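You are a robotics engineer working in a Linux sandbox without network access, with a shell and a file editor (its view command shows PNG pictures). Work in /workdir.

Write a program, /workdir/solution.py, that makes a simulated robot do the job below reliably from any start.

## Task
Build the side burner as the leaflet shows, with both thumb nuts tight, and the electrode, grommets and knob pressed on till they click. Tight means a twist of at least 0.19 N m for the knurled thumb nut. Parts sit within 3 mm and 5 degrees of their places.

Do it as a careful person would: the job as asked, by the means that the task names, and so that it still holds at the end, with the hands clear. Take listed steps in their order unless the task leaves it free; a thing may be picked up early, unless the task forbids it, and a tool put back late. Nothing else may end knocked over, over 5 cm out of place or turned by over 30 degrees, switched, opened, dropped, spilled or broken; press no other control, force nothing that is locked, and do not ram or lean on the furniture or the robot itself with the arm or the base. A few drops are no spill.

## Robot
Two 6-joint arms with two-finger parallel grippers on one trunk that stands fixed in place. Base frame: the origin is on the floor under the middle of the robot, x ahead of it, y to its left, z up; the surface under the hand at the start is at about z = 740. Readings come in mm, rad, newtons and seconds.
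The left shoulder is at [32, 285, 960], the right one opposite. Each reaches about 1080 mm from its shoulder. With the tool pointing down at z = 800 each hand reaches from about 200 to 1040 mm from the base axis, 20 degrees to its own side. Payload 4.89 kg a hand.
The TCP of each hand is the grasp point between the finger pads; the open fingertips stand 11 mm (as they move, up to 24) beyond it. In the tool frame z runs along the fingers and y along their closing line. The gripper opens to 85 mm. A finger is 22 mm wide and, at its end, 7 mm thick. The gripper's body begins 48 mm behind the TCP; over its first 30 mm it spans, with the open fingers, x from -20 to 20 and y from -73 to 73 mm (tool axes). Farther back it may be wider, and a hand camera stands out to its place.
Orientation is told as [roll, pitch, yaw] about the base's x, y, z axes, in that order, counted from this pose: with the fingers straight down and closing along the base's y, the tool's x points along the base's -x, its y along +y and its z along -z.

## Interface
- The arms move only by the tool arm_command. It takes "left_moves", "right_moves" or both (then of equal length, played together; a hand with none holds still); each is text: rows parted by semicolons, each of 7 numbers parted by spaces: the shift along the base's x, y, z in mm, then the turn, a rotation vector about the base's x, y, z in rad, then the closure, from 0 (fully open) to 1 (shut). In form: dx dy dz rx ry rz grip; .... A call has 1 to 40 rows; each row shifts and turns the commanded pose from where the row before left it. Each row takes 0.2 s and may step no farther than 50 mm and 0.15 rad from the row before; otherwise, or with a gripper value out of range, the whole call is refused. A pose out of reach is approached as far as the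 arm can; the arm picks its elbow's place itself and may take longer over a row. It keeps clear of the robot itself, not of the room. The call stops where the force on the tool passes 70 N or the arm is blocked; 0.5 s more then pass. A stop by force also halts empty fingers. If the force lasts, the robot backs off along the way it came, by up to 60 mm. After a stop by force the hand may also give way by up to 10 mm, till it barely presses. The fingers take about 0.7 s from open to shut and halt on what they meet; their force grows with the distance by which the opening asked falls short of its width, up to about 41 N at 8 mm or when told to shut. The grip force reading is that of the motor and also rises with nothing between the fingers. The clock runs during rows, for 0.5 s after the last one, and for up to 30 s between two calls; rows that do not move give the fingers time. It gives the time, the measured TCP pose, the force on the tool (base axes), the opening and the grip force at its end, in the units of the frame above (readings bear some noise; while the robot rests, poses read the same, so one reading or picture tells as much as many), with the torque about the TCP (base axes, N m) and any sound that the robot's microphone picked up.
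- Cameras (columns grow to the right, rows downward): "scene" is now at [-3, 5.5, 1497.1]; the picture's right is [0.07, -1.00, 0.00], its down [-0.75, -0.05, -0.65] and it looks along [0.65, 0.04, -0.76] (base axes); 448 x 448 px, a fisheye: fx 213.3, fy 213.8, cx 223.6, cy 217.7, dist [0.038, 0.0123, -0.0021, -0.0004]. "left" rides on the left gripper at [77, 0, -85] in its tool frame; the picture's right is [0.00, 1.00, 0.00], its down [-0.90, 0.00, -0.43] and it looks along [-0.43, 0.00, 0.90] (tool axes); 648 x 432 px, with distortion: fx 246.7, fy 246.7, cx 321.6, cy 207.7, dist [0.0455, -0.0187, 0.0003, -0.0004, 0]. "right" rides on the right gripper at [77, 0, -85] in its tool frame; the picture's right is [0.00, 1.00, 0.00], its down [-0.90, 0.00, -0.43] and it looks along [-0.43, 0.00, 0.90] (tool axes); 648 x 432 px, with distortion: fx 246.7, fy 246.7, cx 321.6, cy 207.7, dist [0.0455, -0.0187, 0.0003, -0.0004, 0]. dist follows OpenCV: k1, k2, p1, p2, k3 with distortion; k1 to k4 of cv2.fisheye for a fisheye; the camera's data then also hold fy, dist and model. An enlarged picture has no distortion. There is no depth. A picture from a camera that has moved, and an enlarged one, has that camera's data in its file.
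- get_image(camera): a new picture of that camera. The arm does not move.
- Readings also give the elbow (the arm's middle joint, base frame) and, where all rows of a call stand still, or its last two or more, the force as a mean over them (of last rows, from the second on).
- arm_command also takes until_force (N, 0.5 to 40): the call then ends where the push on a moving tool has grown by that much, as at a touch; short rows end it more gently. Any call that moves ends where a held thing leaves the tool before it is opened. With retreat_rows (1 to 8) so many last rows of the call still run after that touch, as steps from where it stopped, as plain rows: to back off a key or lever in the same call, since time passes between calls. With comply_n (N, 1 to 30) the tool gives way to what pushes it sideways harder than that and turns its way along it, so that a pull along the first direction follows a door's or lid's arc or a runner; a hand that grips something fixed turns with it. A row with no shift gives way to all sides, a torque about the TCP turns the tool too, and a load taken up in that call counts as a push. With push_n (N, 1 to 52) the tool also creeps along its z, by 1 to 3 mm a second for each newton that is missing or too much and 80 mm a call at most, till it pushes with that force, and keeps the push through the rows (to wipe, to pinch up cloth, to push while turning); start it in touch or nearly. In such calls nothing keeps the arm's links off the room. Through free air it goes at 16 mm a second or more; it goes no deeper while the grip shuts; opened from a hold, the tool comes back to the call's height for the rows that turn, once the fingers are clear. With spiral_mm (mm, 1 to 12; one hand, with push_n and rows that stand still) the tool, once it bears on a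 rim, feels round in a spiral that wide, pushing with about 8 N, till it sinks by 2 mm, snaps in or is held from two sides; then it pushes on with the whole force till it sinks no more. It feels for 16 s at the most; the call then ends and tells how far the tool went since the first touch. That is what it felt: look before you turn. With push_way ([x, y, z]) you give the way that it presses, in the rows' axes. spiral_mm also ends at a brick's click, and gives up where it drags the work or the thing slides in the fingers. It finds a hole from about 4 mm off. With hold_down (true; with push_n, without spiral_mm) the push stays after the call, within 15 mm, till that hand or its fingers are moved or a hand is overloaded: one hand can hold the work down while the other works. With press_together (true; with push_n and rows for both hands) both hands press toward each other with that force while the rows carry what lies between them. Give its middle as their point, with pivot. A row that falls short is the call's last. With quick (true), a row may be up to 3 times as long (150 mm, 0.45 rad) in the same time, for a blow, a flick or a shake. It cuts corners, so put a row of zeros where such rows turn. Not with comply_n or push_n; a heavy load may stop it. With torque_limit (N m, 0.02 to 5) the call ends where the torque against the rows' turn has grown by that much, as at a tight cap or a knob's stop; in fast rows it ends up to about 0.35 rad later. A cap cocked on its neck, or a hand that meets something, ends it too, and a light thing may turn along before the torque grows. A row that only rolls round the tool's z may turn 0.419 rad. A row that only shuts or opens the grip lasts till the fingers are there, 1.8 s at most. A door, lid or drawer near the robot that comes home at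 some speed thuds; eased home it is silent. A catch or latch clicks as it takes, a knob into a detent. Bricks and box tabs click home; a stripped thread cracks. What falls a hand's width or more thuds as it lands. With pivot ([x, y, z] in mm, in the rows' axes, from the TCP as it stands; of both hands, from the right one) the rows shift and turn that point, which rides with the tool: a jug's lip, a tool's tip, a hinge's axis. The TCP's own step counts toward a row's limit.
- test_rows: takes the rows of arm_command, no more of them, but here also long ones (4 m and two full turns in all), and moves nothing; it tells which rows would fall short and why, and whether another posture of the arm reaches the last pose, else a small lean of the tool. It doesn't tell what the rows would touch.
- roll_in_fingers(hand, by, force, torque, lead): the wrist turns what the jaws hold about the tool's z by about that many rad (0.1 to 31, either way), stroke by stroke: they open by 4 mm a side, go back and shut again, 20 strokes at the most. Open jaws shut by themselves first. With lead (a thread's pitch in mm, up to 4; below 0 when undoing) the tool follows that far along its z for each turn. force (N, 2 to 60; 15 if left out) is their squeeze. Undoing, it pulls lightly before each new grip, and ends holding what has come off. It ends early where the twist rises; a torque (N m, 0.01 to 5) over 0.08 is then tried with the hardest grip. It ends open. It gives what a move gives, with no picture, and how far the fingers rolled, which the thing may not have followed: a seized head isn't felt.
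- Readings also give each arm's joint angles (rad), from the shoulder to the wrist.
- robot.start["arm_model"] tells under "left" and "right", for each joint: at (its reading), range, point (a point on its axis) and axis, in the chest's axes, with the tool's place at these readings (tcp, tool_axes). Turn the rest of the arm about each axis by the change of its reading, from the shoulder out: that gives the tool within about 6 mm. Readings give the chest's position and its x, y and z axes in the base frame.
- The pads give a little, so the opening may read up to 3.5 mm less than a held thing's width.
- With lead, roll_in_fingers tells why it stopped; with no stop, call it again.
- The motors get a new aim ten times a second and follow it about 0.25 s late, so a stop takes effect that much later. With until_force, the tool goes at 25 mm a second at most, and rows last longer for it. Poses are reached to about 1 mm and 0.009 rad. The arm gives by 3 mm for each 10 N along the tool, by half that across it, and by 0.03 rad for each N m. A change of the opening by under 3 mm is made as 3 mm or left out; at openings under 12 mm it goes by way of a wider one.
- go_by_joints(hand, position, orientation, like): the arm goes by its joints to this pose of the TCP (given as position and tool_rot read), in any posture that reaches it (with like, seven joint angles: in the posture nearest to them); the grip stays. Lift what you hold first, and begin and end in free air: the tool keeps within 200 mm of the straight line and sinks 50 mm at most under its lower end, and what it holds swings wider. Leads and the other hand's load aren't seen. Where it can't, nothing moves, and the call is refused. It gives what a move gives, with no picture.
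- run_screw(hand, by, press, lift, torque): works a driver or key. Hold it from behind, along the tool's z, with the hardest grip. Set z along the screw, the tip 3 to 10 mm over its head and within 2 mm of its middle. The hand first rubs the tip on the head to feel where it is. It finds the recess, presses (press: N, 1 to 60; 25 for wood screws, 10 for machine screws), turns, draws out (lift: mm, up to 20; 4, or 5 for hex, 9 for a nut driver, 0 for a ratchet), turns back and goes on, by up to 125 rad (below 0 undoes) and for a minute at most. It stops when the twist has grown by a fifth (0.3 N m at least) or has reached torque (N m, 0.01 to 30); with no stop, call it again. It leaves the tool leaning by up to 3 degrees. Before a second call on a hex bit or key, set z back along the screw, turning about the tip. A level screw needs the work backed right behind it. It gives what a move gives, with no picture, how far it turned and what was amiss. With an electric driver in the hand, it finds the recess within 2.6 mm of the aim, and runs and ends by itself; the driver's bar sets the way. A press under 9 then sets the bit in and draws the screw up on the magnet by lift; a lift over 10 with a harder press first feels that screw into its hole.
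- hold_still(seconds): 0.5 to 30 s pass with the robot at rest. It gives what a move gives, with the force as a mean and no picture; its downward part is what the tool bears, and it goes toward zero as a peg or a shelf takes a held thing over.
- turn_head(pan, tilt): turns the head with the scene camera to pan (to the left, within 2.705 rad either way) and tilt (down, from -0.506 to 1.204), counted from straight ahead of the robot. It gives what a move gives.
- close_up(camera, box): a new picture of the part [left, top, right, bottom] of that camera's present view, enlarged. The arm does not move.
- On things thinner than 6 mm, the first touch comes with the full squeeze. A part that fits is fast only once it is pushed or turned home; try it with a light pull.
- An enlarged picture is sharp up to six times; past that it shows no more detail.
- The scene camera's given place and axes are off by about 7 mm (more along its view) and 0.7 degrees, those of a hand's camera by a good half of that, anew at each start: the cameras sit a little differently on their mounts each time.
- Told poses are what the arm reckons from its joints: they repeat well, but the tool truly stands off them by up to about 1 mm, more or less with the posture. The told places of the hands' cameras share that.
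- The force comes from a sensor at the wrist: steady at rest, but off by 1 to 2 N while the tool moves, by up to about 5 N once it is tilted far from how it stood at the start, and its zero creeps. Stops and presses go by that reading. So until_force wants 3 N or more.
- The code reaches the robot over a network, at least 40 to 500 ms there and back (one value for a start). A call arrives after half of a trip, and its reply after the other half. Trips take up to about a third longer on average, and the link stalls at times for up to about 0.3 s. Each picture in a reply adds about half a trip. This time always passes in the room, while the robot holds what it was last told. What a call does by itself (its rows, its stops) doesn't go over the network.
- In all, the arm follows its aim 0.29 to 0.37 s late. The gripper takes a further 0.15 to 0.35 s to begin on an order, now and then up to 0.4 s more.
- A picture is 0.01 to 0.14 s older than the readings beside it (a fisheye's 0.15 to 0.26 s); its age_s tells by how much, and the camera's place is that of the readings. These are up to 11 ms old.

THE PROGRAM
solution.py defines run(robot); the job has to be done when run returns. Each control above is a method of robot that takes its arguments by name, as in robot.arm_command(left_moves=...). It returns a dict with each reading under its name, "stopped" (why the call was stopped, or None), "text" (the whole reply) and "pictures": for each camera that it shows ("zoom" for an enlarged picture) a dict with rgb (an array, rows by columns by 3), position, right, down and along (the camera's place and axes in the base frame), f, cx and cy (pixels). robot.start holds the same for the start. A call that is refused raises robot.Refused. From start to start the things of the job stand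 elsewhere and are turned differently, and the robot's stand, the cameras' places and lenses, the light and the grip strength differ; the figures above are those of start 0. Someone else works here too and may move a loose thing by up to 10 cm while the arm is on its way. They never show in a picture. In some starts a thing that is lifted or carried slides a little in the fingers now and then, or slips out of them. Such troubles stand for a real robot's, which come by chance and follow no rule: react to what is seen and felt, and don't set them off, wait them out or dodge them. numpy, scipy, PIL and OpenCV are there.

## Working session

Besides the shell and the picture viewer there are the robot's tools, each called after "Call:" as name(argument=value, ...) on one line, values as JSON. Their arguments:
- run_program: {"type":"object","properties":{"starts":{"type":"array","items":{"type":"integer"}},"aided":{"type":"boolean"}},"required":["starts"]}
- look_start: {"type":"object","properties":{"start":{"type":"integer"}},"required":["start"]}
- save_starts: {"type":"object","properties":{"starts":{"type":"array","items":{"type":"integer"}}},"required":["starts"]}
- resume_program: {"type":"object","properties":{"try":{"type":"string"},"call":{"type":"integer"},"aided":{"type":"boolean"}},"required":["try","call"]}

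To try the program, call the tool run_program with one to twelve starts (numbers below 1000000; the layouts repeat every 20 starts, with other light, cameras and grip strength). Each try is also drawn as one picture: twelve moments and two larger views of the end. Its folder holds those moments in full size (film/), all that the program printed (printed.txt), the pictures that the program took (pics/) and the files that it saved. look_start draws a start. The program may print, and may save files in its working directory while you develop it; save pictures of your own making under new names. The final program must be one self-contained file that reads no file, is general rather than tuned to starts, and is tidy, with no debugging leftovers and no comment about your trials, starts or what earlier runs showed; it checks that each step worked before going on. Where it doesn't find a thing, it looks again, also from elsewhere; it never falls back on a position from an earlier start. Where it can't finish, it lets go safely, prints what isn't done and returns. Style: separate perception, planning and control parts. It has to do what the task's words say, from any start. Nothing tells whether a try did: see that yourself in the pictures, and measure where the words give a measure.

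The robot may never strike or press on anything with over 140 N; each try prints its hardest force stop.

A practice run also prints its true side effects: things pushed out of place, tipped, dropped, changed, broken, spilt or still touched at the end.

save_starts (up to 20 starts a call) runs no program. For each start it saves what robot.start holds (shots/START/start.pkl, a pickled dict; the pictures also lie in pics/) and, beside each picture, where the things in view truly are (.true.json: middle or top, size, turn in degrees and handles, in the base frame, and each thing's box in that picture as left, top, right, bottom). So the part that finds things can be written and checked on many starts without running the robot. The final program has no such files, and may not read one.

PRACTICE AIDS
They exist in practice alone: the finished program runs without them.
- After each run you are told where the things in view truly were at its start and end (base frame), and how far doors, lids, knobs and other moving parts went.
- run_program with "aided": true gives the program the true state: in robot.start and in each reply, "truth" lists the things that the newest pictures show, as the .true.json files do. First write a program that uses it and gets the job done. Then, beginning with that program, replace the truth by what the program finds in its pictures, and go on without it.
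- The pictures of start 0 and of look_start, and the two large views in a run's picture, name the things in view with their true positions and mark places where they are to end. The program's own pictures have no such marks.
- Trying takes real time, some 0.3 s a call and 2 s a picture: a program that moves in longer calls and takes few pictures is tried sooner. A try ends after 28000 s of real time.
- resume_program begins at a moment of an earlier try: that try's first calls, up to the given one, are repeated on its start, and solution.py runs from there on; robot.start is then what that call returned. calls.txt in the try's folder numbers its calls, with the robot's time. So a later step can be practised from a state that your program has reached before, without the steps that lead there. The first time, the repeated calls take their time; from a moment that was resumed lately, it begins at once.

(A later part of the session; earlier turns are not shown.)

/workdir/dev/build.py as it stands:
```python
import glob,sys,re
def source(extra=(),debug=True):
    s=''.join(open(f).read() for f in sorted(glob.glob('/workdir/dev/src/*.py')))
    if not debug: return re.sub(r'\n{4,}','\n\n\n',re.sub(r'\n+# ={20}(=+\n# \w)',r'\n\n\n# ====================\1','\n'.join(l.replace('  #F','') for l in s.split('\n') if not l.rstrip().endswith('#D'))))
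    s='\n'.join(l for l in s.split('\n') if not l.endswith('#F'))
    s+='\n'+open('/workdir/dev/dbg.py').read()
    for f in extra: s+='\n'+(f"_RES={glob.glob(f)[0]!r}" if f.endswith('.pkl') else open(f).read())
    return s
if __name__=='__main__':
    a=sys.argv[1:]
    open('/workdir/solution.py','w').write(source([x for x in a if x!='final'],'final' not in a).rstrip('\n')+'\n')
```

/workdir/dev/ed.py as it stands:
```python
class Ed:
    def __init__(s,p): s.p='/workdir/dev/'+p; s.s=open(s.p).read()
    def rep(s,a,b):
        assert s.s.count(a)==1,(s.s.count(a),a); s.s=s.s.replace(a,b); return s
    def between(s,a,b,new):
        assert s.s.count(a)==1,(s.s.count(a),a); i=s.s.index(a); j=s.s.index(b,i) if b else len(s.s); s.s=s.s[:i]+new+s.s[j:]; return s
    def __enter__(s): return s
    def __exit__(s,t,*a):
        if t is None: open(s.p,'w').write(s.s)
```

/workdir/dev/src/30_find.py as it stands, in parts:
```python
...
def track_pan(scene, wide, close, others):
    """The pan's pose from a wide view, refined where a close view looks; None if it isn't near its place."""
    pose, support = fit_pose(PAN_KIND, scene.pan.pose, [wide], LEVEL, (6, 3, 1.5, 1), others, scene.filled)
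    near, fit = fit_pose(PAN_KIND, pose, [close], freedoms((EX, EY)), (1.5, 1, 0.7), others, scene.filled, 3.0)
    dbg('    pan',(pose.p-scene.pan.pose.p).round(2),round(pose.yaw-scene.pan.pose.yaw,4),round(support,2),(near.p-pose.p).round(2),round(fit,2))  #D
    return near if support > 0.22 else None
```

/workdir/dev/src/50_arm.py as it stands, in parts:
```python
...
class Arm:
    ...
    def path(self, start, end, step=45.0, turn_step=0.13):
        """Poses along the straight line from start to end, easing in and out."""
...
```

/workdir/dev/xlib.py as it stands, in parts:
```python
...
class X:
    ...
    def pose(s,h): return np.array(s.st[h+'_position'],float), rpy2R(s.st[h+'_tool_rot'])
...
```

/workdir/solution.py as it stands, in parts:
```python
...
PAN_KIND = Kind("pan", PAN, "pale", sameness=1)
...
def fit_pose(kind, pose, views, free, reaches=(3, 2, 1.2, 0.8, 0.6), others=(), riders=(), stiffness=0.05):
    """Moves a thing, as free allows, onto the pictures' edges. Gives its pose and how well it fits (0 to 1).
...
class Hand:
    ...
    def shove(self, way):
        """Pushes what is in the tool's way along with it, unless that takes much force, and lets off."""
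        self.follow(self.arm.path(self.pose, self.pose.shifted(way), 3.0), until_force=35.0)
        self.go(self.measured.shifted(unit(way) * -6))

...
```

```bash
cd /workdir/dev; cat src/60_plan.py
```

```text
class Room:
    """The things that a hand has to keep clear of, as points on their surfaces."""

    def __init__(self, things):
        self.points = np.vstack([thing.skin for thing in things])

    def clearance(self, tool, blocks, beneath=0.8):
        """The least distance from blocks on the tool to the things. What lies wholly beneath them doesn't count."""
        least = 30.0
        for frame, group in itertools.groupby(blocks, lambda block: block.frame):
            low, high = np.array([(block.low, block.high) for block in group]).transpose(1, 0, 2)
            pose = tool @ frame
            lowest = pose.p[2] + np.minimum(low * pose.R[2], high * pose.R[2]).sum(1).min()
            if lowest < TABLE_Z + 0.8:
                return lowest - TABLE_Z - 0.8
            local = pose.local(self.points[self.points[:, 2] > lowest - beneath])
            local = local[((local > low.min(0) - least) & (local < high.max(0) + least)).all(1)][:, None]
            out = np.maximum(np.maximum(low - local, local - high), 0)
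            least = math.sqrt((out * out).sum(-1).min(initial=least ** 2))
        return least

    def links_clear(self, arm, joints):
        """Whether the forearm and the wrist keep off the table and the things."""
        tool, points, _ = arm.forward(joints)
        chain = [points[2], points[3], points[4], tool(UP * -242), tool(UP * -190)]
        balls = np.vstack([np.linspace(a, b, 5) for a, b in zip(chain, chain[1:])])
        tall = self.points[self.points[:, 2] > balls[:, 2].min() - LINK_RADIUS]
        return balls[:, 2].min() > TABLE_Z + LINK_RADIUS and cdist(tall, balls).min(initial=np.inf) > LINK_RADIUS

    def allows(self, arm, tool, blocks, clearance):
        joints = arm.joints_for(tool)
        return (joints is not None and self.clearance(tool, blocks, clearance) >= clearance
                and self.links_clear(arm, joints))

    def stance(self, arm, tool, blocks, rise):
        """The clearance of a hand that comes down by rise to this pose; 0 if the arm can't do that."""
        clearance = self.clearance(tool, blocks)
        for part in (0.3, 0.6, 1.0):
            if clearance > LEAST_CLEARANCE:
                clearance = min(clearance, self.clearance(tool.shifted(part * rise), blocks))
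        if clearance > LEAST_CLEARANCE and arm.joints_for(tool.shifted(rise)) is not None:
            joints = arm.joints_for(tool)
            if joints is not None and self.links_clear(arm, joints):
                return clearance
        return 0.0

    def route(self, arm, start, end, blocks):
        """Poses that lead from start to end over or round the things, as low as may be; None if there is no way."""
        at_ends = [(pose.p, self.clearance(pose, blocks, 15) - 1) for pose in (start, end)]

        def clear(pose):
            needed = min(15.0, *(least + 0.1 * norm((pose.p - place)[:2]) for place, least in at_ends))
            return self.clearance(pose, blocks, 15) >= needed

        for detour, lift in itertools.product((0, 110, 220), (0, 20, 45, 75, 110, 150)):
            z = max(start.p[2], end.p[2]) + lift
            corners = [Pose((*pose.p[:2], z), pose.R) for pose in (start, end)]
            if detour:
                x = max(start.p[0], end.p[0]) - detour
                corners[1:1] = [Pose((min(pose.p[0], x), *pose.p[1:]), pose.R) for pose in corners]
            corners = [start, *(arm.within_reach(corner) for corner in corners), end]
            if None in corners:
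                continue
            legs = [(a, b) for a, b in zip(corners, corners[1:]) if apart(a, b)] or [(start, end)]
            samples = [pose for a, b in legs for pose in arm.path(a, b, 12.0, 0.1)][:-1]
            if all(map(clear, samples)) and all(self.allows(arm, pose, blocks, 0) for pose in samples[::3]):
                return [b for _, b in legs]
        return None


def hand_blocks(opening, closing_to=None):
    return finger_blocks(opening, closing_to) + BODY_BLOCKS


def load_blocks(kind, hold):
    """The room that a held part takes; hold is the tool's pose in the part's frame."""
    frame, skins = hold.inverse(), [solid.skin(5.0) for solid in kind.shape.solids]
    return [Block(skin.min(0), skin.max(0), frame) for skin in skins]


def camera_over(eye, axes):
    """The pose of the tool with these axes that has its camera at eye."""
    return Pose(eye - axes @ CAMERA_ON_TOOL.p, axes)


def calibration_poses(arm, pan):
    """Poses that show the pan from near and far, with the hand turned widely."""
    middle, poses = pan(EY * -20), []
    for yaw, back, side, height in ((-2.1, 50, 0, 260), (-2.1, 10, 0, 160), (0, 10, 0, 160), (0, 60, 130, 240),
                                    (0, 60, -130, 240), (2.1, 50, 0, 260), (2.1, 10, 0, 160)):
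        yaw += bearing(middle - arm.hub)
        poses.append(camera_over(middle + spin(yaw) @ vec(-back, side, height), tool_axes(yaw)))
    return poses


def pan_poses(arm, pan, round_):
    """Poses that show the pan's top from the arm's side; each round looks from other places."""
    yaw = bearing(pan.p - arm.hub) + (0, 0.5, -0.5)[round_ % 3]
    return [camera_over(pan(EY * -20) + spin(yaw) @ vec(-back, arm.side * side, 200), tool_axes(yaw))
            for back, side in ((110, 20), (-10, 70))]


def survey_poses(arm, round_=0):
    """Poses that show the arm's half of the table; each round looks from other places."""
    dx, dy = ((0, 0), (-50, -130), (50, 90))[round_ % 3]
    return [camera_over(vec(x + dx, arm.side * (y + dy), TABLE_Z + 270), tool_axes(0, -EY * pitch))
            for x, y, pitch in ((400, 190, 0), (590, 190, 0), (680, 190, 0.45), (760, 450, 0.2), (590, 450, 0),
                                (400, 450, 0))]


def viewpoints(hand, thing, others, count):
    """Poses of the tool from which its camera sees the thing well, from count directions."""
    room, blocks = Room([thing, *others]), hand_blocks(FULL_OPENING)
    skin = thing.skin
    points = skin[skin[:, 2] >= thing.middle[2]]
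    points = points[::max(1, len(points) // 60)]
    yaw = bearing(thing.middle - hand.arm.hub)
    height = 175 + 0.9 * thing.kind.radius
    options = []
    for back, side, lean in itertools.product((0, 0.35, 0.7, 1.0), (0, -0.35, 0.35), (0, 0.3, 0.6)):
        axes = tool_axes(yaw, heading(yaw - math.pi / 2) * lean)
        eye = thing.middle + height * (UP - back * heading(yaw) + side * heading(yaw + math.pi / 2))
        tool = camera_over(eye, axes)
        seen = hand.camera_at(tool, FULL_OPENING).shows(points, others, 15).mean()
        options.append((seen - 0.15 * (lean + abs(back - 0.3) + 0.3 * abs(side)), eye, tool))
    chosen = {}
    for _, eye, tool in sorted(options, key=lambda option: -option[0]):
        if all(norm(eye - other) > 0.45 * height for other in chosen.values()):
            if len(chosen) < count and room.allows(hand.arm, tool, blocks, 15):
                chosen[tool] = eye
    return list(chosen)


@dataclass(eq=False)
class Goal:
    """Where to put a part, coming down from rise above and with the fingers above floor.

    poses tells, for each pose that will do, what it costs to go on from there; they differ by turns about the vertical.
    With roll, a round part is turned about its axis till the fingers close level, and by roll more.
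    """
    poses: dict
    floor: float = TABLE_Z + 1.6
    rise: float = 25.0
    seat: Seat = None
    roll: float = None

    @classmethod
    def of_seat(cls, seat, pan):
        pose = pan @ seat.pose
        poses = [pose @ Pose(R=spin(angle)) for angle in all_round(seat.turns)]
        return cls(dict.fromkeys(poses, 0.0), pose.p[2] + seat.floor, seat.depth + HOVER, seat)

    def targets(self, handle):
        rolled = Pose() if self.roll is None else Pose(R=spin(self.roll) @ handle.frame.R.T)
        return [(pose @ rolled, later) for pose, later in self.poses.items()]


@dataclass(eq=False)
class Transfer:
    """One hand's way to take a thing to a goal; hold is the tool's pose in the thing's frame."""
    hand: object
    thing: Thing
    goal: Goal
    target: Pose
    handle: Handle
    hold: Pose
    cost: float


def run_up(tool):
    """From a grasp back to where the hand waits before it."""
    return unit(UP - tool.axis) * 65


@functools.cache
def pad_choices(low, high, length, lean):
    """Places for the middle of a fingertip's end, how much of a handle the pad then covers, and of its middle line."""
    axes = tool_axes(0, EY * lean)
    tips = np.array([(x, 0, z) for x in np.arange(-15, 15.1, 0.5) for z in np.arange(low - 15, high + 15, 0.5)])
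    patch = np.array([[(x, 0, z) for z in np.linspace(low, high, 16)] for x in np.linspace(-0.5, 0.5, 5) * length])
    local = (patch - tips[:, None, None]) @ axes
    covered = (np.abs(local[..., 0]) < 10.8) & (local[..., 2] < 0) & (local[..., 2] > -34)
    aside, deep = local[..., 0].mean((1, 2)), -local[..., 2].mean((1, 2))
    return tips, covered.mean((1, 2)) * (high - low) - 0.01 * deep, covered[:, 2].mean(1) * (high - low), aside


def hold_on(handle, lean, floors, offset):
    """The tool's pose in the part's frame that covers most of the handle with the fingertips above each floor.

    floors pairs a pose of the part with a height. Also gives the length of the handle that the pads cover.
    """
    tips, cover, line, aside = pad_choices(handle.low, handle.high, max(handle.length, handle.width / 2), lean)
    axes = tool_axes(0, EY * lean)
    merit = np.where(line >= 3, cover - 3 * (line < 5) - (1.15 if offset else 0.15) * np.abs(aside - offset), -np.inf)
    for pose, floor in floors:
        frame = pose @ handle.frame
        upward = frame.R[2]
        droop = np.abs(upward @ axes)[:2] @ (11, handle.opening / 2 + 7)
        merit = np.where(frame.p[2] + tips @ upward - droop >= floor, merit, -np.inf)
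    best = int(np.argmax(merit))
    hold = handle.frame @ Pose(tips[best] - axes[:, 2] * fingertip(handle.width), axes)
    return hold, line[best] if np.isfinite(merit[best]) else 0.0


def lean_of(axes):
    return math.acos(np.clip(-axes[2, 2], -1, 1))


def makeshift_handles(thing):
    """Handles for a round part that lies with too little room at its sides: narrow ones, and skew ones."""
    handles = []
    for skew in all_round(24):
        frame = Pose(thing.middle, spin(bearing(thing.pose.axis) + skew))
        skin = frame.local(thing.skin)
        across = skin[np.abs(skin[:, 0]) < 12, 1]
        frame = thing.pose.inverse() @ frame @ Pose(EY * (across.min() + across.max()) / 2)
        cost = 6 + 6 * abs(math.sin(2 * skew)) + 3 * abs(math.sin(skew))
        width, least = round(np.ptp(across)), np.ptp(thing.kind.shape.skin, axis=0).min()
        handles.append(Handle(frame, width, -4, 4, cost=cost, slack=6.0, give=width - least,
                              offsets=(0, 5, -5, 7.5, -7.5)))
    return handles


def grasp_options(thing, goal, handles):
    """Ways to hold the thing both where it is and at the goal, each with its cost; the cheapest first."""
    leans = [sign * lean for lean in (0, 0.2, 0.4, 0.52, 1.05, 1.17, 1.37) for sign in (1, -1)][1:] + [math.pi / 2]
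    leans += [lean - math.copysign(math.pi, lean) for lean in leans]
    floor, options = thing.skin[:, 2].min() + 1.6, []
    steepest = 0.05 if goal.seat and goal.seat.fixing == "screw" else 1.1
    for handle in handles:
        target = goal.targets(handle)[0][0]
        for lean in leans:
            axes = handle.frame.R @ tool_axes(0, EY * lean)
            taking, putting = thing.pose.R @ axes, target.R @ axes
            slant = abs(taking[2, 1])
            if lean_of(taking) > 1.1 or lean_of(putting) > steepest or slant > 0.72:
                continue
            for higher, offset in [*((0, offset) for offset in handle.offsets), (BOARD_HEIGHT, 0)]:
                hold, covered = hold_on(handle, lean, [(thing.pose, floor + higher), (target, goal.floor)], offset)
                if covered:
                    cost = (5 * (lean_of(taking) + lean_of(putting)) + 8 * slant + 20 * max(0, slant - 0.5)
                            + 0.5 * max(0, 10 - covered) + 12 * (covered < 5)
                            + handle.cost + 0.6 * abs(offset) + 0.15 * higher)
                    options.append((cost, handle, hold))
    return sorted(options, key=lambda option: option[0])


def transfers(hands, thing, goal, room, handles):
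    """The ways to take the thing to the goal in one grip that leave the hand room at both ends; the cheapest first."""
    judged, waiting = {}, []

    def stance_cost(hand, tool, handle, rise):
        key = (hand.side, handle.opening, *np.round(np.r_[tool.p * 10, tool.R.ravel() * 100, rise]).astype(int))
        if key not in judged:
            clearance = room.stance(hand.arm, tool, hand_blocks(handle.opening, handle.width), rise)
            twist = abs(wrap(yaw_and_lean(tool.R)[0] - bearing(tool.p - hand.arm.hub)))
            reach = norm(tool(UP * -242) - hand.arm.hub)
            failures = sum(not apart(tool, pose, 90, 0.3) for pose in hand.failed_at)
            judged[key] = np.inf if clearance <= LEAST_CLEARANCE else (
                0.25 * max(0, 8 - clearance) ** 2 + 0.15 * twist ** 2 + reach / 400 + max(0, reach - 850) / 30
                + 8 * failures)
        return judged[key]

    for cost, handle, hold in grasp_options(thing, goal, handles):
        waiting.sort(key=lambda way: way.cost)
        while waiting and waiting[0].cost < cost + min(goal.poses.values()) + 2:
            yield waiting.pop(0)
        grasp, skin = thing.pose @ hold, hold.local(thing.kind.shape.skin)
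        if min(block.distance(skin).min() for block in hand_blocks(handle.opening)) < LEAST_CLEARANCE:
            continue
        for hand in hands:
            so_far = cost + stance_cost(hand, grasp, handle, run_up(grasp))
            if np.isfinite(so_far) and hand.arm.joints_for(grasp.shifted(UP * LIFT)) is not None:
                ways = [Transfer(hand, thing, goal, target, handle, hold,
                                 so_far + stance_cost(hand, target @ hold, handle, UP * goal.rise) + later)
                        for target, later in goal.targets(handle)]
                waiting += [way for way in ways if np.isfinite(way.cost)]
    yield from sorted(waiting, key=lambda way: way.cost)


def plan_transfer(hands, thing, goal, others, more_handles=()):
    """The best way to take the thing to the goal in one grip; None if there is none."""
    room = Room(others)
    for way in itertools.islice(transfers(hands, thing, goal, room, [*thing.kind.handles, *more_handles]), 12):
        start, end = (thing.pose @ way.hold).shifted(UP * LIFT), (way.target @ way.hold).shifted(UP * goal.rise)
        if room.route(way.hand.arm, start, end, hand_blocks(way.handle.width) + load_blocks(thing.kind, way.hold)):
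            return way
    return None


def cheapest(ways):
    return min(filter(None, ways), key=lambda way: way.cost, default=None)


def free_spots(scene, thing, count=3):
    """Roomy places on the table to set a part down on; first those that both hands reach."""
    points = Room(scene.around(thing)).points[::3, :2]
    inner = cv2.distanceTransform(scene.table.on_table, cv2.DIST_L2, 3) * scene.table.plan.cell
    spots = np.array(list(itertools.product(np.arange(380, 900, 20.0), np.arange(-600, 601, 20.0), [TABLE_Z])))
    columns, rows = np.round(scene.table.plan.cells(spots)).astype(int).T
    room = np.minimum(cdist(spots[:, :2], points).min(1), inner[rows, columns] + 20) - thing.kind.radius
    merit = (np.minimum(room, 90) - 0.15 * np.maximum(np.abs(spots[:, 1]) - 150, 0) - 0.02 * np.abs(spots[:, 0] - 520)
             - 0.2 * np.maximum(spots[:, 0] - 740, 0))
    chosen = []
    for k in np.argsort(-merit):
        if len(chosen) < count and room[k] > 20 and all(norm(spots[k] - spot) > 130 for spot in chosen):
            chosen.append(spots[k])
    return chosen


def on_table(kind, axes, spot, turns=12):
    """Poses of a part that rests at the spot with these axes, turned all round about the vertical."""
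    return [rested(kind, spin(angle) @ axes, spot, TABLE_Z) for angle in all_round(turns)]


def plan_aside(hands, scene, thing):
    """A transfer that takes the thing, as it lies or stands, to where there is more room; None if there is none."""
    lying = not thing.kind.sameness and abs(math.cos(thing.pose.tilt)) < 0.8
    for spot in free_spots(scene, thing):
        goal = Goal(dict.fromkeys(on_table(thing.kind, thing.pose.R, spot), 0.0))
        way = plan_transfer(hands, thing, goal, scene.around(thing), makeshift_handles(thing) if lying else ())
        if way:
            return way
    return None


def plan_shove(hands, scene, thing):
    """For a part that lies against the pan: a hand, its pose with shut fingers before the wall, and the way to shove."""
    pan, body, room = scene.pan.pose, PAN.solids[0], Room(scene.around())
    middle = pan.local(thing.middle) * (1, 1, 0)
    wall = np.clip(middle, body.low, body.high)
    if 1 < norm(middle - wall) < thing.kind.radius + 10:
        inward = pan.R @ unit(wall - middle)
        for hand, angle in itertools.product(hands, (0, math.pi)):
            tool = Pose(pan(wall) - 16 * inward + UP * (fingertip(0) - 12), tool_axes(bearing(inward) + angle))
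            if room.stance(hand.arm, tool, hand_blocks(0), run_up(tool)) > 3:
                return hand, tool, inward * (SHOVE + 7)
    return None


def neighbours(thing, scene):
    """The loose parts that may keep the hand from this one; the nearest first."""
    gaps = {other: cdist(other.skin, thing.skin).min()
            for other in scene.others if other is not thing and other.kind.handles}
    return sorted((other for other in gaps if gaps[other] < 50), key=gaps.get)


def plan_step(hands, scene, thing, seat):
    """The next transfer on the thing's way to its seat: straight there, or to where it can be gripped better."""
    kind, others = thing.kind, scene.around(thing)

    def to_seat(part):
        fit = kind is ELECTRODE_KIND or part.pose.tilt < STEEP
        return plan_transfer(hands, part, Goal.of_seat(seat, scene.pan.pose), others) if fit else None

    def to_feet(part):
        return plan_transfer(hands, part, Goal(dict.fromkeys(on_table(kind, np.eye(3), part.middle), 0.0)), others)

    def by_way_of(spot, tilt, onward):
        """The best transfer that leaves the part at the spot with this tilt, from where onward finds a way."""
        poses = on_table(kind, turn(EY * tilt), spot)
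        if tilt == math.pi / 2 or (seat.turns < 24 and thing.pose.tilt < STEEP):
            ways = [onward(Thing(kind, pose)) for pose in poses]
        else:
            ways = [onward(Thing(kind, rested(kind, np.eye(3), spot, TABLE_Z)))] * len(poses)
        costs = {pose: way.cost for pose, way in zip(poses, ways) if way}
        rolls = (0.0, math.pi) if tilt else (None,)
        return cheapest(plan_transfer(hands, thing, Goal(costs, roll=roll), others) for roll in rolls if costs)

    direct = to_seat(thing)
    if direct and direct.cost < 26:
        return direct
    stages = [(math.pi / 2, to_seat)] * (kind is ELECTRODE_KIND) + [(0.0, to_seat)]
    if thing.pose.tilt > STEEP and kind.radius < 27:
        stages.append((math.pi / 2, to_feet))
    elif thing.pose.tilt > 2:
        stages.append((TIPPED, to_seat))
    for (tilt, onward), spot in itertools.product(stages, free_spots(scene, thing)):
        way = by_way_of(spot, tilt, onward)
        if way:
            return cheapest([direct, way])
    return direct or plan_aside(hands, scene, thing)
```

```bash
cd /workdir/dev; cat > e1.py <<'EOF'
from ed import Ed
with Ed('src/60_plan.py') as e:
    e.rep('''For a part that lies against the pan: a hand, its pose with shut fingers before the wall, and the way to shove.''','''For a part that lies against the pan: a hand, its pose with shut fingers at the wall, and the way to shove.''')
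with Ed('src/30_find.py') as e:
    e.rep('''    near, fit = fit_pose(PAN_KIND, pose, [close]''','''    near, _ = fit_pose(PAN_KIND, pose, [close]''')
    e.rep(''',(near.p-pose.p).round(2),round(fit,2))''',''',(near.p-pose.p).round(2),round(_,2))''')
EOF
python e1.py; python build.py final; cd ..; awk 'length>120{print FILENAME": "FNR": "length}' solution.py; python -c "import ast;ast.parse(open('solution.py').read())"; md5sum solution.py
```

```text
ba8308938f6094e1836bb6bc2a996032  solution.py
```

Call:
run_program(starts=[916,917,919,900,905,909,913,918])

```text
start 916: the program ran to its end; ended at 1568 s after 545 calls; force stops 0; side effects: none; picture: runs/034_start916/film.png
truly, at the start (base frame, mm): side burner pan middle [653.0, 100.0, 773.0], turned 174.0 degrees; burner base middle [554.0, 355.0, 751.0], turned -111.0 degrees; brass flame ring middle [412.0, 332.0, 749.0], turned -150.0 degrees; burner cap middle [647.0, 558.0, 747.0], turned 93.0 degrees; pan support middle [755.0, 388.0, 767.0], turned -97.0 degrees; wind guard middle [892.0, -200.0, 767.0], turned 85.0 degrees; wind guard middle [829.0, -342.0, 767.0], turned 5.0 degrees; red grommet middle [788.0, -84.0, 749.0], turned 65.0 degrees; red grommet middle [716.0, -390.0, 749.0], turned -41.0 degrees; red grommet middle [454.0, -200.0, 749.0], turned -46.0 degrees; red grommet middle [495.0, -249.0, 749.0], turned -97.0 degrees; white electrode middle [459.0, 4.0, 746.0], turned 11.0 degrees; small black knob middle [562.0, -394.0, 753.0], turned -150.0 degrees; knurled thumb nut middle [520.0, -159.0, 747.0], turned -81.0 degrees; knurled thumb nut middle [687.0, -252.0, 747.0], turned -92.0 degrees; small parts board middle [609.0, -211.0, 753.0], turned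 -90.0 degrees
truly, at the end (base frame, mm): side burner pan middle [652.0, 101.0, 773.0], turned 174.0 degrees; burner base middle [641.0, 82.0, 801.0], turned 174.0 degrees; brass flame ring middle [641.0, 82.0, 815.0], turned 174.0 degrees; burner cap middle [642.0, 82.0, 825.0], turned 43.0 degrees; pan support middle [641.0, 82.0, 821.0], turned 174.0 degrees; wind guard middle [699.0, 28.0, 817.0], turned 174.0 degrees; wind guard middle [574.0, 41.0, 817.0], turned 84.0 degrees; red grommet middle [578.0, 158.0, 793.0], turned -58.0 degrees; white electrode middle [645.0, 125.0, 801.0], turned 81.0 degrees; small black knob middle [578.0, 205.0, 806.0], turned 175.0 degrees; knurled thumb nut middle [703.0, 76.0, 801.0], turned -73.0 degrees; gas valve middle [616.0, -714.0, 793.0], turned -94.0 degrees; gas valve middle [616.0, -778.0, 793.0], turned -90.0 degrees; gas valve middle [616.0, -842.0, 793.0], turned -86.0 degrees; valve board middle [654.0, -778.0, 753.0], turned -90.0 degrees
Trying anew, as the right hand was stopped (stopped in row 5 (right hand): the held thing left the tool; the commanded pose is now the measured one).
Trying anew, as the left hand was stopped (stopped in row 5 (left hand): the held thing left the tool; the commanded pose is now the measured one).
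Trying anew, as the left hand was stopped (stopped in row 5 (left hand): the held thing left the tool; the commanded pose is now the measured one).
Trying anew, as the right hand was stopped (stopped in row 20 (right hand): the held thing left the tool; the commanded pose is now the measured one).
The burner is built.

start 917: the program ran to its end; ended at 1471 s after 494 calls; force stops 0; side effects: none; picture: runs/034_start917/film.png
truly, at the start (base frame, mm): side burner pan middle [653.0, -96.0, 773.0], turned -92.0 degrees; burner base middle [415.0, 91.0, 751.0], turned 150.0 degrees; brass flame ring middle [435.0, 331.0, 749.0], turned 131.0 degrees; burner cap middle [740.0, 306.0, 747.0], turned 143.0 degrees; pan support middle [714.0, 141.0, 767.0], turned -90.0 degrees; wind guard middle [710.0, -309.0, 767.0], turned 1.0 degrees; wind guard middle [776.0, -487.0, 767.0], turned 138.0 degrees; red grommet middle [410.0, -350.0, 749.0], turned -152.0 degrees; red grommet middle [464.0, -261.0, 749.0], turned -92.0 degrees; red grommet middle [486.0, -178.0, 749.0], turned -24.0 degrees; red grommet middle [462.0, -336.0, 749.0], turned 37.0 degrees; white electrode middle [387.0, -462.0, 746.0], turned 96.0 degrees; small black knob middle [555.0, -451.0, 767.0], turned -76.0 degrees; knurled thumb nut middle [620.0, -273.0, 752.0], turned -7.0 degrees; knurled thumb nut middle [500.0, -425.0, 747.0], turned 59.0 degrees; small parts board middle [569.0, -410.0, 753.0], turned -94.0 degrees
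truly, at the end (base frame, mm): side burner pan middle [653.0, -96.0, 773.0], turned -92.0 degrees; burner base middle [673.0, -106.0, 801.0], turned 88.0 degrees; brass flame ring middle [673.0, -106.0, 815.0], turned 99.0 degrees; burner cap middle [673.0, -106.0, 825.0], turned 112.0 degrees; pan support middle [673.0, -106.0, 821.0], turned -92.0 degrees; wind guard middle [719.0, -170.0, 817.0], turned 178.0 degrees; wind guard middle [722.0, -45.0, 817.0], turned -92.0 degrees; red grommet middle [745.0, -38.0, 793.0], turned 155.0 degrees; red grommet middle [605.0, -34.0, 793.0], turned -84.0 degrees; red grommet middle [601.0, -174.0, 793.0], turned 5.0 degrees; red grommet middle [741.0, -178.0, 793.0], turned 36.0 degrees; white electrode middle [629.0, -105.0, 801.0], turned -42.0 degrees; small black knob middle [554.0, -178.0, 806.0], turned -92.0 degrees; knurled thumb nut middle [675.0, -44.0, 801.0], turned 49.0 degrees; knurled thumb nut middle [671.0, -168.0, 801.0], turned 66.0 degrees; small parts board middle [569.0, -410.0, 753.0], turned -94.0 degrees
Trying anew, as the right hand was stopped (stopped in row 5 (right hand): the held thing left the tool; the commanded pose is now the measured one).
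Trying anew, as the pan support isn't where it was seen.
The burner is built.

start 919: the program ran to its end; ended at 1429 s after 452 calls; force stops 0; side effects: none; picture: runs/034_start919/film.png
truly, at the start (base frame, mm): side burner pan middle [785.0, 47.0, 773.0], turned -87.0 degrees; burner base middle [577.0, 179.0, 751.0], turned -104.0 degrees; brass flame ring middle [699.0, 503.0, 749.0], turned -98.0 degrees; burner cap middle [883.0, 488.0, 747.0], turned -6.0 degrees; pan support middle [819.0, 299.0, 767.0], turned 85.0 degrees; wind guard middle [909.0, -197.0, 767.0], turned -175.0 degrees; wind guard middle [853.0, -459.0, 767.0], turned -92.0 degrees; red grommet middle [594.0, -192.0, 749.0], turned 115.0 degrees; red grommet middle [546.0, -132.0, 749.0], turned -52.0 degrees; red grommet middle [782.0, -212.0, 749.0], turned 83.0 degrees; red grommet middle [849.0, -295.0, 749.0], turned 10.0 degrees; white electrode middle [801.0, -361.0, 746.0], turned 58.0 degrees; small black knob middle [680.0, -408.0, 753.0], turned 80.0 degrees; knurled thumb nut middle [601.0, -13.0, 747.0], turned -79.0 degrees; knurled thumb nut middle [599.0, -77.0, 747.0], turned -94.0 degrees; small parts board middle [709.0, -261.0, 753.0], turned -90.0 degrees
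truly, at the end (base frame, mm): side burner pan middle [785.0, 47.0, 773.0], turned -87.0 degrees; burner base middle [805.0, 40.0, 801.0], turned -87.0 degrees; brass flame ring middle [806.0, 39.0, 815.0], turned -125.0 degrees; burner cap middle [806.0, 39.0, 825.0], turned -33.0 degrees; pan support middle [806.0, 39.0, 821.0], turned 93.0 degrees; wind guard middle [856.0, -21.0, 817.0], turned -177.0 degrees; wind guard middle [849.0, 105.0, 817.0], turned -87.0 degrees; red grommet middle [740.0, -35.0, 793.0], turned 117.0 degrees; red grommet middle [732.0, 105.0, 793.0], turned -148.0 degrees; white electrode middle [762.0, 37.0, 801.0], turned 173.0 degrees; small black knob middle [693.0, -43.0, 806.0], turned -86.0 degrees; knurled thumb nut middle [809.0, -23.0, 801.0], turned -85.0 degrees; knurled thumb nut middle [802.0, 101.0, 801.0], turned -118.0 degrees; gas valve middle [716.0, -764.0, 793.0], turned -94.0 degrees
Trying anew, as the right hand was stopped (stopped in row 21 (right hand): the held thing left the tool; the commanded pose is now the measured one).
The burner is built.

start 900: the program ran to its end; ended at 1281 s after 421 calls; force stops 0; side effects: none; picture: runs/034_start900/film.png
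truly, at the start (base frame, mm): side burner pan middle [729.0, 100.0, 773.0], turned 91.0 degrees; burner base middle [671.0, 352.0, 751.0], turned -115.0 degrees; brass flame ring middle [464.0, 248.0, 749.0], turned 9.0 degrees; burner cap middle [509.0, 440.0, 747.0], turned -65.0 degrees; pan support middle [800.0, 562.0, 767.0], turned 111.0 degrees; wind guard middle [815.0, -229.0, 767.0], turned -151.0 degrees; wind guard middle [916.0, -402.0, 767.0], turned -30.0 degrees; red grommet middle [541.0, -43.0, 749.0], turned -69.0 degrees; red grommet middle [830.0, -130.0, 749.0], turned -153.0 degrees; red grommet middle [448.0, -247.0, 749.0], turned 149.0 degrees; red grommet middle [560.0, -283.0, 749.0], turned 176.0 degrees; white electrode middle [781.0, -122.0, 746.0], turned -129.0 degrees; small black knob middle [553.0, -98.0, 753.0], turned 29.0 degrees; knurled thumb nut middle [554.0, 152.0, 747.0], turned -54.0 degrees; knurled thumb nut middle [744.0, -374.0, 747.0], turned -167.0 degrees; small parts board middle [659.0, -211.0, 753.0], turned -90.0 degrees
truly, at the end (base frame, mm): side burner pan middle [729.0, 100.0, 773.0], turned 91.0 degrees; burner base middle [709.0, 109.0, 801.0], turned -89.0 degrees; brass flame ring middle [709.0, 109.0, 815.0], turned 10.0 degrees; burner cap middle [709.0, 109.0, 825.0], turned -94.0 degrees; pan support middle [709.0, 110.0, 822.0], turned 91.0 degrees; wind guard middle [663.0, 46.0, 817.0], turned 91.0 degrees; wind guard middle [660.0, 171.0, 817.0], turned 1.0 degrees; red grommet middle [780.0, 40.0, 793.0], turned 163.0 degrees; red grommet middle [777.0, 180.0, 793.0], turned -172.0 degrees; white electrode middle [753.0, 110.0, 801.0], turned 85.0 degrees; small black knob middle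 [824.0, 186.0, 806.0], turned 92.0 degrees; knurled thumb nut middle [708.0, 171.0, 801.0], turned -116.0 degrees; gas valve middle [666.0, -714.0, 793.0], turned -94.0 degrees; gas valve middle [666.0, -778.0, 793.0], turned -90.0 degrees
Trying anew, as the fingers didn't get the grommet.
Trying anew, as the grommet isn't where it was seen.
The burner is built.

start 905: the program ran to its end; ended at 1247 s after 394 calls; force stops 0; side effects: none; picture: runs/034_start905/film.png
truly, at the start (base frame, mm): side burner pan middle [787.0, 50.0, 773.0], turned -86.0 degrees; burner base middle [589.0, 530.0, 751.0], turned 126.0 degrees; brass flame ring middle [541.0, 134.0, 749.0], turned 22.0 degrees; burner cap middle [572.0, 381.0, 747.0], turned 136.0 degrees; pan support middle [782.0, 329.0, 767.0], turned -90.0 degrees; wind guard middle [850.0, -195.0, 767.0], turned -90.0 degrees; wind guard middle [856.0, -321.0, 767.0], turned -98.0 degrees; red grommet middle [632.0, -429.0, 749.0], turned 12.0 degrees; red grommet middle [782.0, -245.0, 749.0], turned -92.0 degrees; red grommet middle [512.0, -9.0, 749.0], turned 16.0 degrees; red grommet middle [987.0, -344.0, 749.0], turned 117.0 degrees; white electrode middle [777.0, -431.0, 746.0], turned 73.0 degrees; small black knob middle [960.0, -266.0, 753.0], turned 95.0 degrees; knurled thumb nut middle [960.0, -202.0, 747.0], turned 168.0 degrees; knurled thumb nut middle [634.0, -255.0, 747.0], turned -28.0 degrees; small parts board middle [709.0, -261.0, 753.0], turned -90.0 degrees
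truly, at the end (base frame, mm): side burner pan middle [787.0, 50.0, 773.0], turned -86.0 degrees; burner base middle [808.0, 42.0, 801.0], turned 94.0 degrees; brass flame ring middle [808.0, 42.0, 815.0], turned 13.0 degrees; burner cap middle [807.0, 42.0, 825.0], turned 110.0 degrees; pan support middle [807.0, 42.0, 821.0], turned -86.0 degrees; wind guard middle [859.0, -17.0, 817.0], turned -176.0 degrees; wind guard middle [851.0, 108.0, 817.0], turned -86.0 degrees; red grommet middle [872.0, 117.0, 793.0], turned 11.0 degrees; red grommet middle [733.0, 107.0, 793.0], turned -56.0 degrees; red grommet middle [742.0, -33.0, 793.0], turned 12.0 degrees; red grommet middle [882.0, -23.0, 793.0], turned 146.0 degrees; white electrode middle [763.0, 39.0, 801.0], turned -170.0 degrees; small black knob middle [696.0, -41.0, 806.0], turned -85.0 degrees; knurled thumb nut middle [803.0, 104.0, 801.0], turned -176.0 degrees; knurled thumb nut middle [812.0, -20.0, 801.0], turned -1.0 degrees; gas valve middle [716.0, -764.0, 793.0], turned -94.0 degrees
The burner is built.

start 909: the program ran to its end; ended at 1380 s after 388 calls; force stops 0; side effects: none; picture: runs/034_start909/film.png
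truly, at the start (base frame, mm): side burner pan middle [570.0, -13.0, 773.0], turned -2.0 degrees; burner base middle [676.0, 228.0, 751.0], turned 0.0 degrees; brass flame ring middle [522.0, 297.0, 749.0], turned -128.0 degrees; burner cap middle [445.0, 190.0, 747.0], turned -122.0 degrees; pan support middle [738.0, 381.0, 767.0], turned -77.0 degrees; wind guard middle [749.0, -293.0, 767.0], turned -85.0 degrees; wind guard middle [749.0, -449.0, 767.0], turned -11.0 degrees; red grommet middle [501.0, -396.0, 749.0], turned 43.0 degrees; red grommet middle [405.0, -203.0, 749.0], turned 13.0 degrees; red grommet middle [838.0, -362.0, 749.0], turned 65.0 degrees; red grommet middle [509.0, -300.0, 749.0], turned 17.0 degrees; white electrode middle [726.0, -197.0, 746.0], turned -169.0 degrees; small black knob middle [587.0, -193.0, 753.0], turned -179.0 degrees; knurled thumb nut middle [653.0, -214.0, 752.0], turned 13.0 degrees; knurled thumb nut middle [603.0, -517.0, 747.0], turned 38.0 degrees; small parts board middle [609.0, -361.0, 753.0], turned -90.0 degrees
truly, at the end (base frame, mm): side burner pan middle [570.0, -13.0, 773.0], turned -2.0 degrees; burner base middle [579.0, 7.0, 801.0], turned -2.0 degrees; brass flame ring middle [579.0, 6.0, 815.0], turned -140.0 degrees; burner cap middle [580.0, 6.0, 825.0], turned -123.0 degrees; pan support middle [580.0, 7.0, 821.0], turned -92.0 degrees; wind guard middle [644.0, 53.0, 817.0], turned -92.0 degrees; wind guard middle [519.0, 56.0, 817.0], turned -1.0 degrees; red grommet middle [512.0, 79.0, 793.0], turned 86.0 degrees; red grommet middle [508.0, -61.0, 793.0], turned 20.0 degrees; red grommet middle [652.0, 75.0, 793.0], turned 154.0 degrees; red grommet middle [648.0, -65.0,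 793.0], turned 31.0 degrees; white electrode middle [578.0, -37.0, 801.0], turned -117.0 degrees; small black knob middle [651.0, -112.0, 806.0], turned 0.0 degrees; knurled thumb nut middle [642.0, 5.0, 801.0], turned 92.0 degrees; knurled thumb nut middle [518.0, 9.0, 801.0], turned 114.0 degrees; small parts board middle [609.0, -361.0, 753.0], turned -90.0 degrees
The burner is built.

start 913: the program ran to its end; ended at 1256 s after 367 calls; force stops 0; side effects: none; picture: runs/034_start913/film.png
truly, at the start (base frame, mm): side burner pan middle [642.0, -108.0, 773.0], turned -2.0 degrees; burner base middle [476.0, 118.0, 751.0], turned -24.0 degrees; brass flame ring middle [574.0, 275.0, 749.0], turned 17.0 degrees; burner cap middle [868.0, 331.0, 747.0], turned -145.0 degrees; pan support middle [723.0, 134.0, 767.0], turned -100.0 degrees; wind guard middle [811.0, -332.0, 767.0], turned -86.0 degrees; wind guard middle [870.0, -501.0, 767.0], turned -163.0 degrees; red grommet middle [719.0, -270.0, 749.0], turned 86.0 degrees; red grommet middle [480.0, -328.0, 749.0], turned 178.0 degrees; red grommet middle [620.0, -618.0, 749.0], turned 97.0 degrees; red grommet middle [573.0, -384.0, 749.0], turned 1.0 degrees; white electrode middle [778.0, -612.0, 746.0], turned 71.0 degrees; small black knob middle [595.0, -549.0, 761.0], turned 159.0 degrees; knurled thumb nut middle [656.0, -522.0, 761.0], turned 108.0 degrees; knurled thumb nut middle [725.0, -333.0, 752.0], turned 159.0 degrees; small parts board middle [659.0, -411.0, 753.0], turned -90.0 degrees
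truly, at the end (base frame, mm): side burner pan middle [642.0, -108.0, 773.0], turned -2.0 degrees; burner base middle [653.0, -89.0, 801.0], turned -2.0 degrees; brass flame ring middle [653.0, -89.0, 815.0], turned -15.0 degrees; burner cap middle [653.0, -89.0, 825.0], turned 168.0 degrees; pan support middle [653.0, -89.0, 821.0], turned -92.0 degrees; wind guard middle [718.0, -43.0, 817.0], turned -93.0 degrees; wind guard middle [591.0, -39.0, 817.0], turned -2.0 degrees; red grommet middle [720.0, -161.0, 793.0], turned 13.0 degrees; red grommet middle [580.0, -156.0, 793.0], turned -176.0 degrees; red grommet middle [725.0, -21.0, 793.0], turned 96.0 degrees; red grommet middle [585.0, -16.0, 793.0], turned 44.0 degrees; white electrode middle [651.0, -133.0, 801.0], turned -125.0 degrees; small black knob middle [723.0, -208.0, 806.0], turned -3.0 degrees; knurled thumb nut middle [715.0, -91.0, 801.0], turned 123.0 degrees; knurled thumb nut middle [591.0, -86.0, 801.0], turned 119.0 degrees; small parts board middle [659.0, -411.0, 753.0], turned -90.0 degrees
Trying anew, as the fingers didn't get the grommet.
The burner is built.

start 918: the program ran to its end; ended at 1831 s after 546 calls; force stops 0; side effects: none; picture: runs/034_start918/film.png
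truly, at the start (base frame, mm): side burner pan middle [677.0, -46.0, 773.0], turned -179.0 degrees; burner base middle [537.0, 249.0, 751.0], turned 174.0 degrees; brass flame ring middle [479.0, 132.0, 749.0], turned -21.0 degrees; burner cap middle [554.0, 351.0, 747.0], turned 145.0 degrees; pan support middle [763.0, 231.0, 767.0], turned 88.0 degrees; wind guard middle [750.0, -295.0, 767.0], turned -90.0 degrees; wind guard middle [750.0, -435.0, 767.0], turned -90.0 degrees; red grommet middle [462.0, -214.0, 749.0], turned 170.0 degrees; red grommet middle [518.0, -542.0, 749.0], turned 104.0 degrees; red grommet middle [523.0, -418.0, 749.0], turned -94.0 degrees; red grommet middle [873.0, -340.0, 749.0], turned 105.0 degrees; white electrode middle [811.0, -217.0, 746.0], turned 161.0 degrees; small black knob middle [600.0, -312.0, 767.0], turned -4.0 degrees; knurled thumb nut middle [565.0, -549.0, 747.0], turned 77.0 degrees; knurled thumb nut middle [831.0, -480.0, 747.0], turned -140.0 degrees; small parts board middle [605.0, -352.0, 753.0], turned -98.0 degrees
truly, at the end (base frame, mm): side burner pan middle [677.0, -46.0, 773.0], turned -179.0 degrees; burner base middle [668.0, -66.0, 801.0], turned -179.0 degrees; brass flame ring middle [668.0, -66.0, 815.0], turned -35.0 degrees; burner cap middle [668.0, -66.0, 825.0], turned 116.0 degrees; pan support middle [668.0, -66.0, 822.0], turned 91.0 degrees; wind guard middle [732.0, -112.0, 817.0], turned -179.0 degrees; wind guard middle [606.0, -115.0, 817.0], turned 91.0 degrees; red grommet middle [596.0, 2.0, 793.0], turned 54.0 degrees; white electrode middle [667.0, -22.0, 801.0], turned 110.0 degrees; small black knob middle [590.0, 49.0, 806.0], turned -178.0 degrees; knurled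 thumb nut middle [606.0, -68.0, 801.0], turned 96.0 degrees; knurled thumb nut middle [730.0, -65.0, 801.0], turned -135.0 degrees; small parts board middle [605.0, -352.0, 753.0], turned -98.0 degrees; red tape gun middle [573.0, 790.0, 769.0], turned 10.0 degrees
Trying anew, as the left hand was stopped (stopped in row 4 (left hand): the held thing left the tool; the commanded pose is now the measured one).
Trying anew, as the right hand was stopped (stopped in row 6 (right hand): the held thing left the tool; the commanded pose is now the measured one).
Trying anew, as the wind guard doesn't go in.
The burner is built.
```

```bash
cd /workdir/runs; ls 034_start916 034_start916/film; tail -5 034_start916/calls.txt | cut -c1-250; grep -c . 034_start916/calls.txt; grep -i -m5 "heard\|snap\|torque" 034_start916/calls.txt | cut -c1-300; ls 034_start916/pics | tail -8
```

```text
034_start916:
calls.txt
film
film.png
pics
printed.txt
solution.py

034_start916/film:
00_0s.png
01_39s.png
02_62s.png
03_129s.png
04_175s.png
05_254s.png
06_382s.png
07_679s.png
08_845s.png
09_1155s.png
10_1351s.png
11_1568s.png
541 1560.1 s arm_command
542 1561.5 s arm_command
543 1563.7 s arm_command
544 1563.8 s close_up
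545 1568.4 s arm_command
545
585_zoom.json
585_zoom.png
586_left.json
586_left.png
587_zoom.json
587_zoom.png
595_zoom.json
595_zoom.png
```

View /workdir/runs/034_start916/film.png

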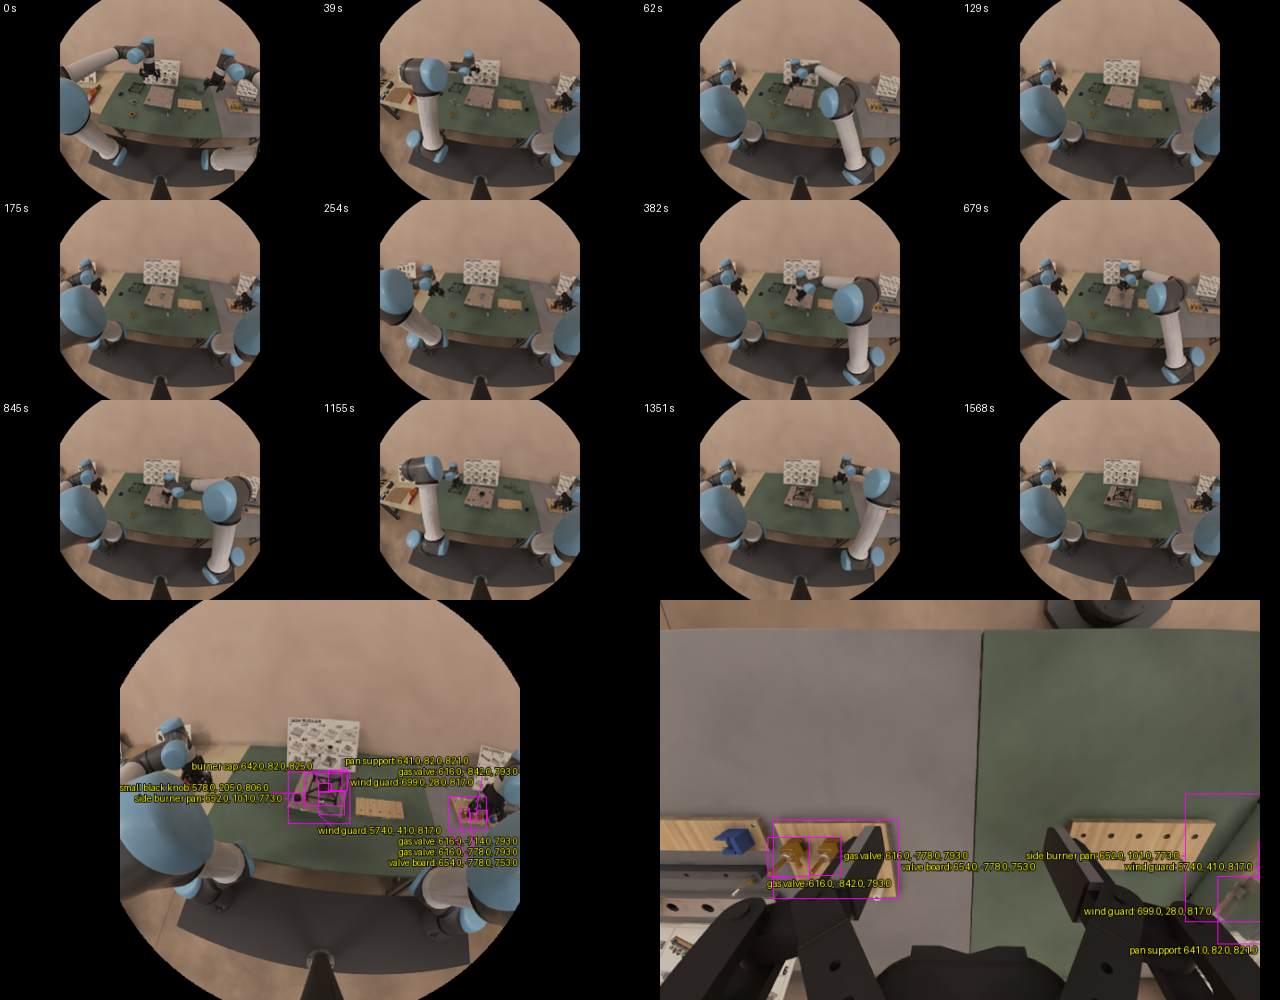

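```bash
cd /workdir/dev; cat > endpics.py <<'EOF'
import sys,glob,cv2,numpy as np,os
rows=[]
for d in sorted(glob.glob(f'/workdir/runs/{sys.argv[1]}_*')):
    wide=sorted(glob.glob(d+'/pics/*_left.png')+glob.glob(d+'/pics/*_right.png'),key=lambda f:int(os.path.basename(f).split('_')[0]))
    ims=[cv2.resize(cv2.imread(f),(486,324),interpolation=cv2.INTER_AREA) for f in (wide[-4],wide[-1])]
    im=np.hstack(ims); cv2.putText(im,d[-8:],(5,20),0,0.7,(0,255,255),2); rows.append(im)
if len(rows)%2: rows.append(rows[0]*0)
cv2.imwrite('/workdir/pics/end.png',np.vstack([np.hstack(rows[k:k+2]) for k in range(0,len(rows),2)]))
EOF
python endpics.py 034
```

```text
(no output)
```

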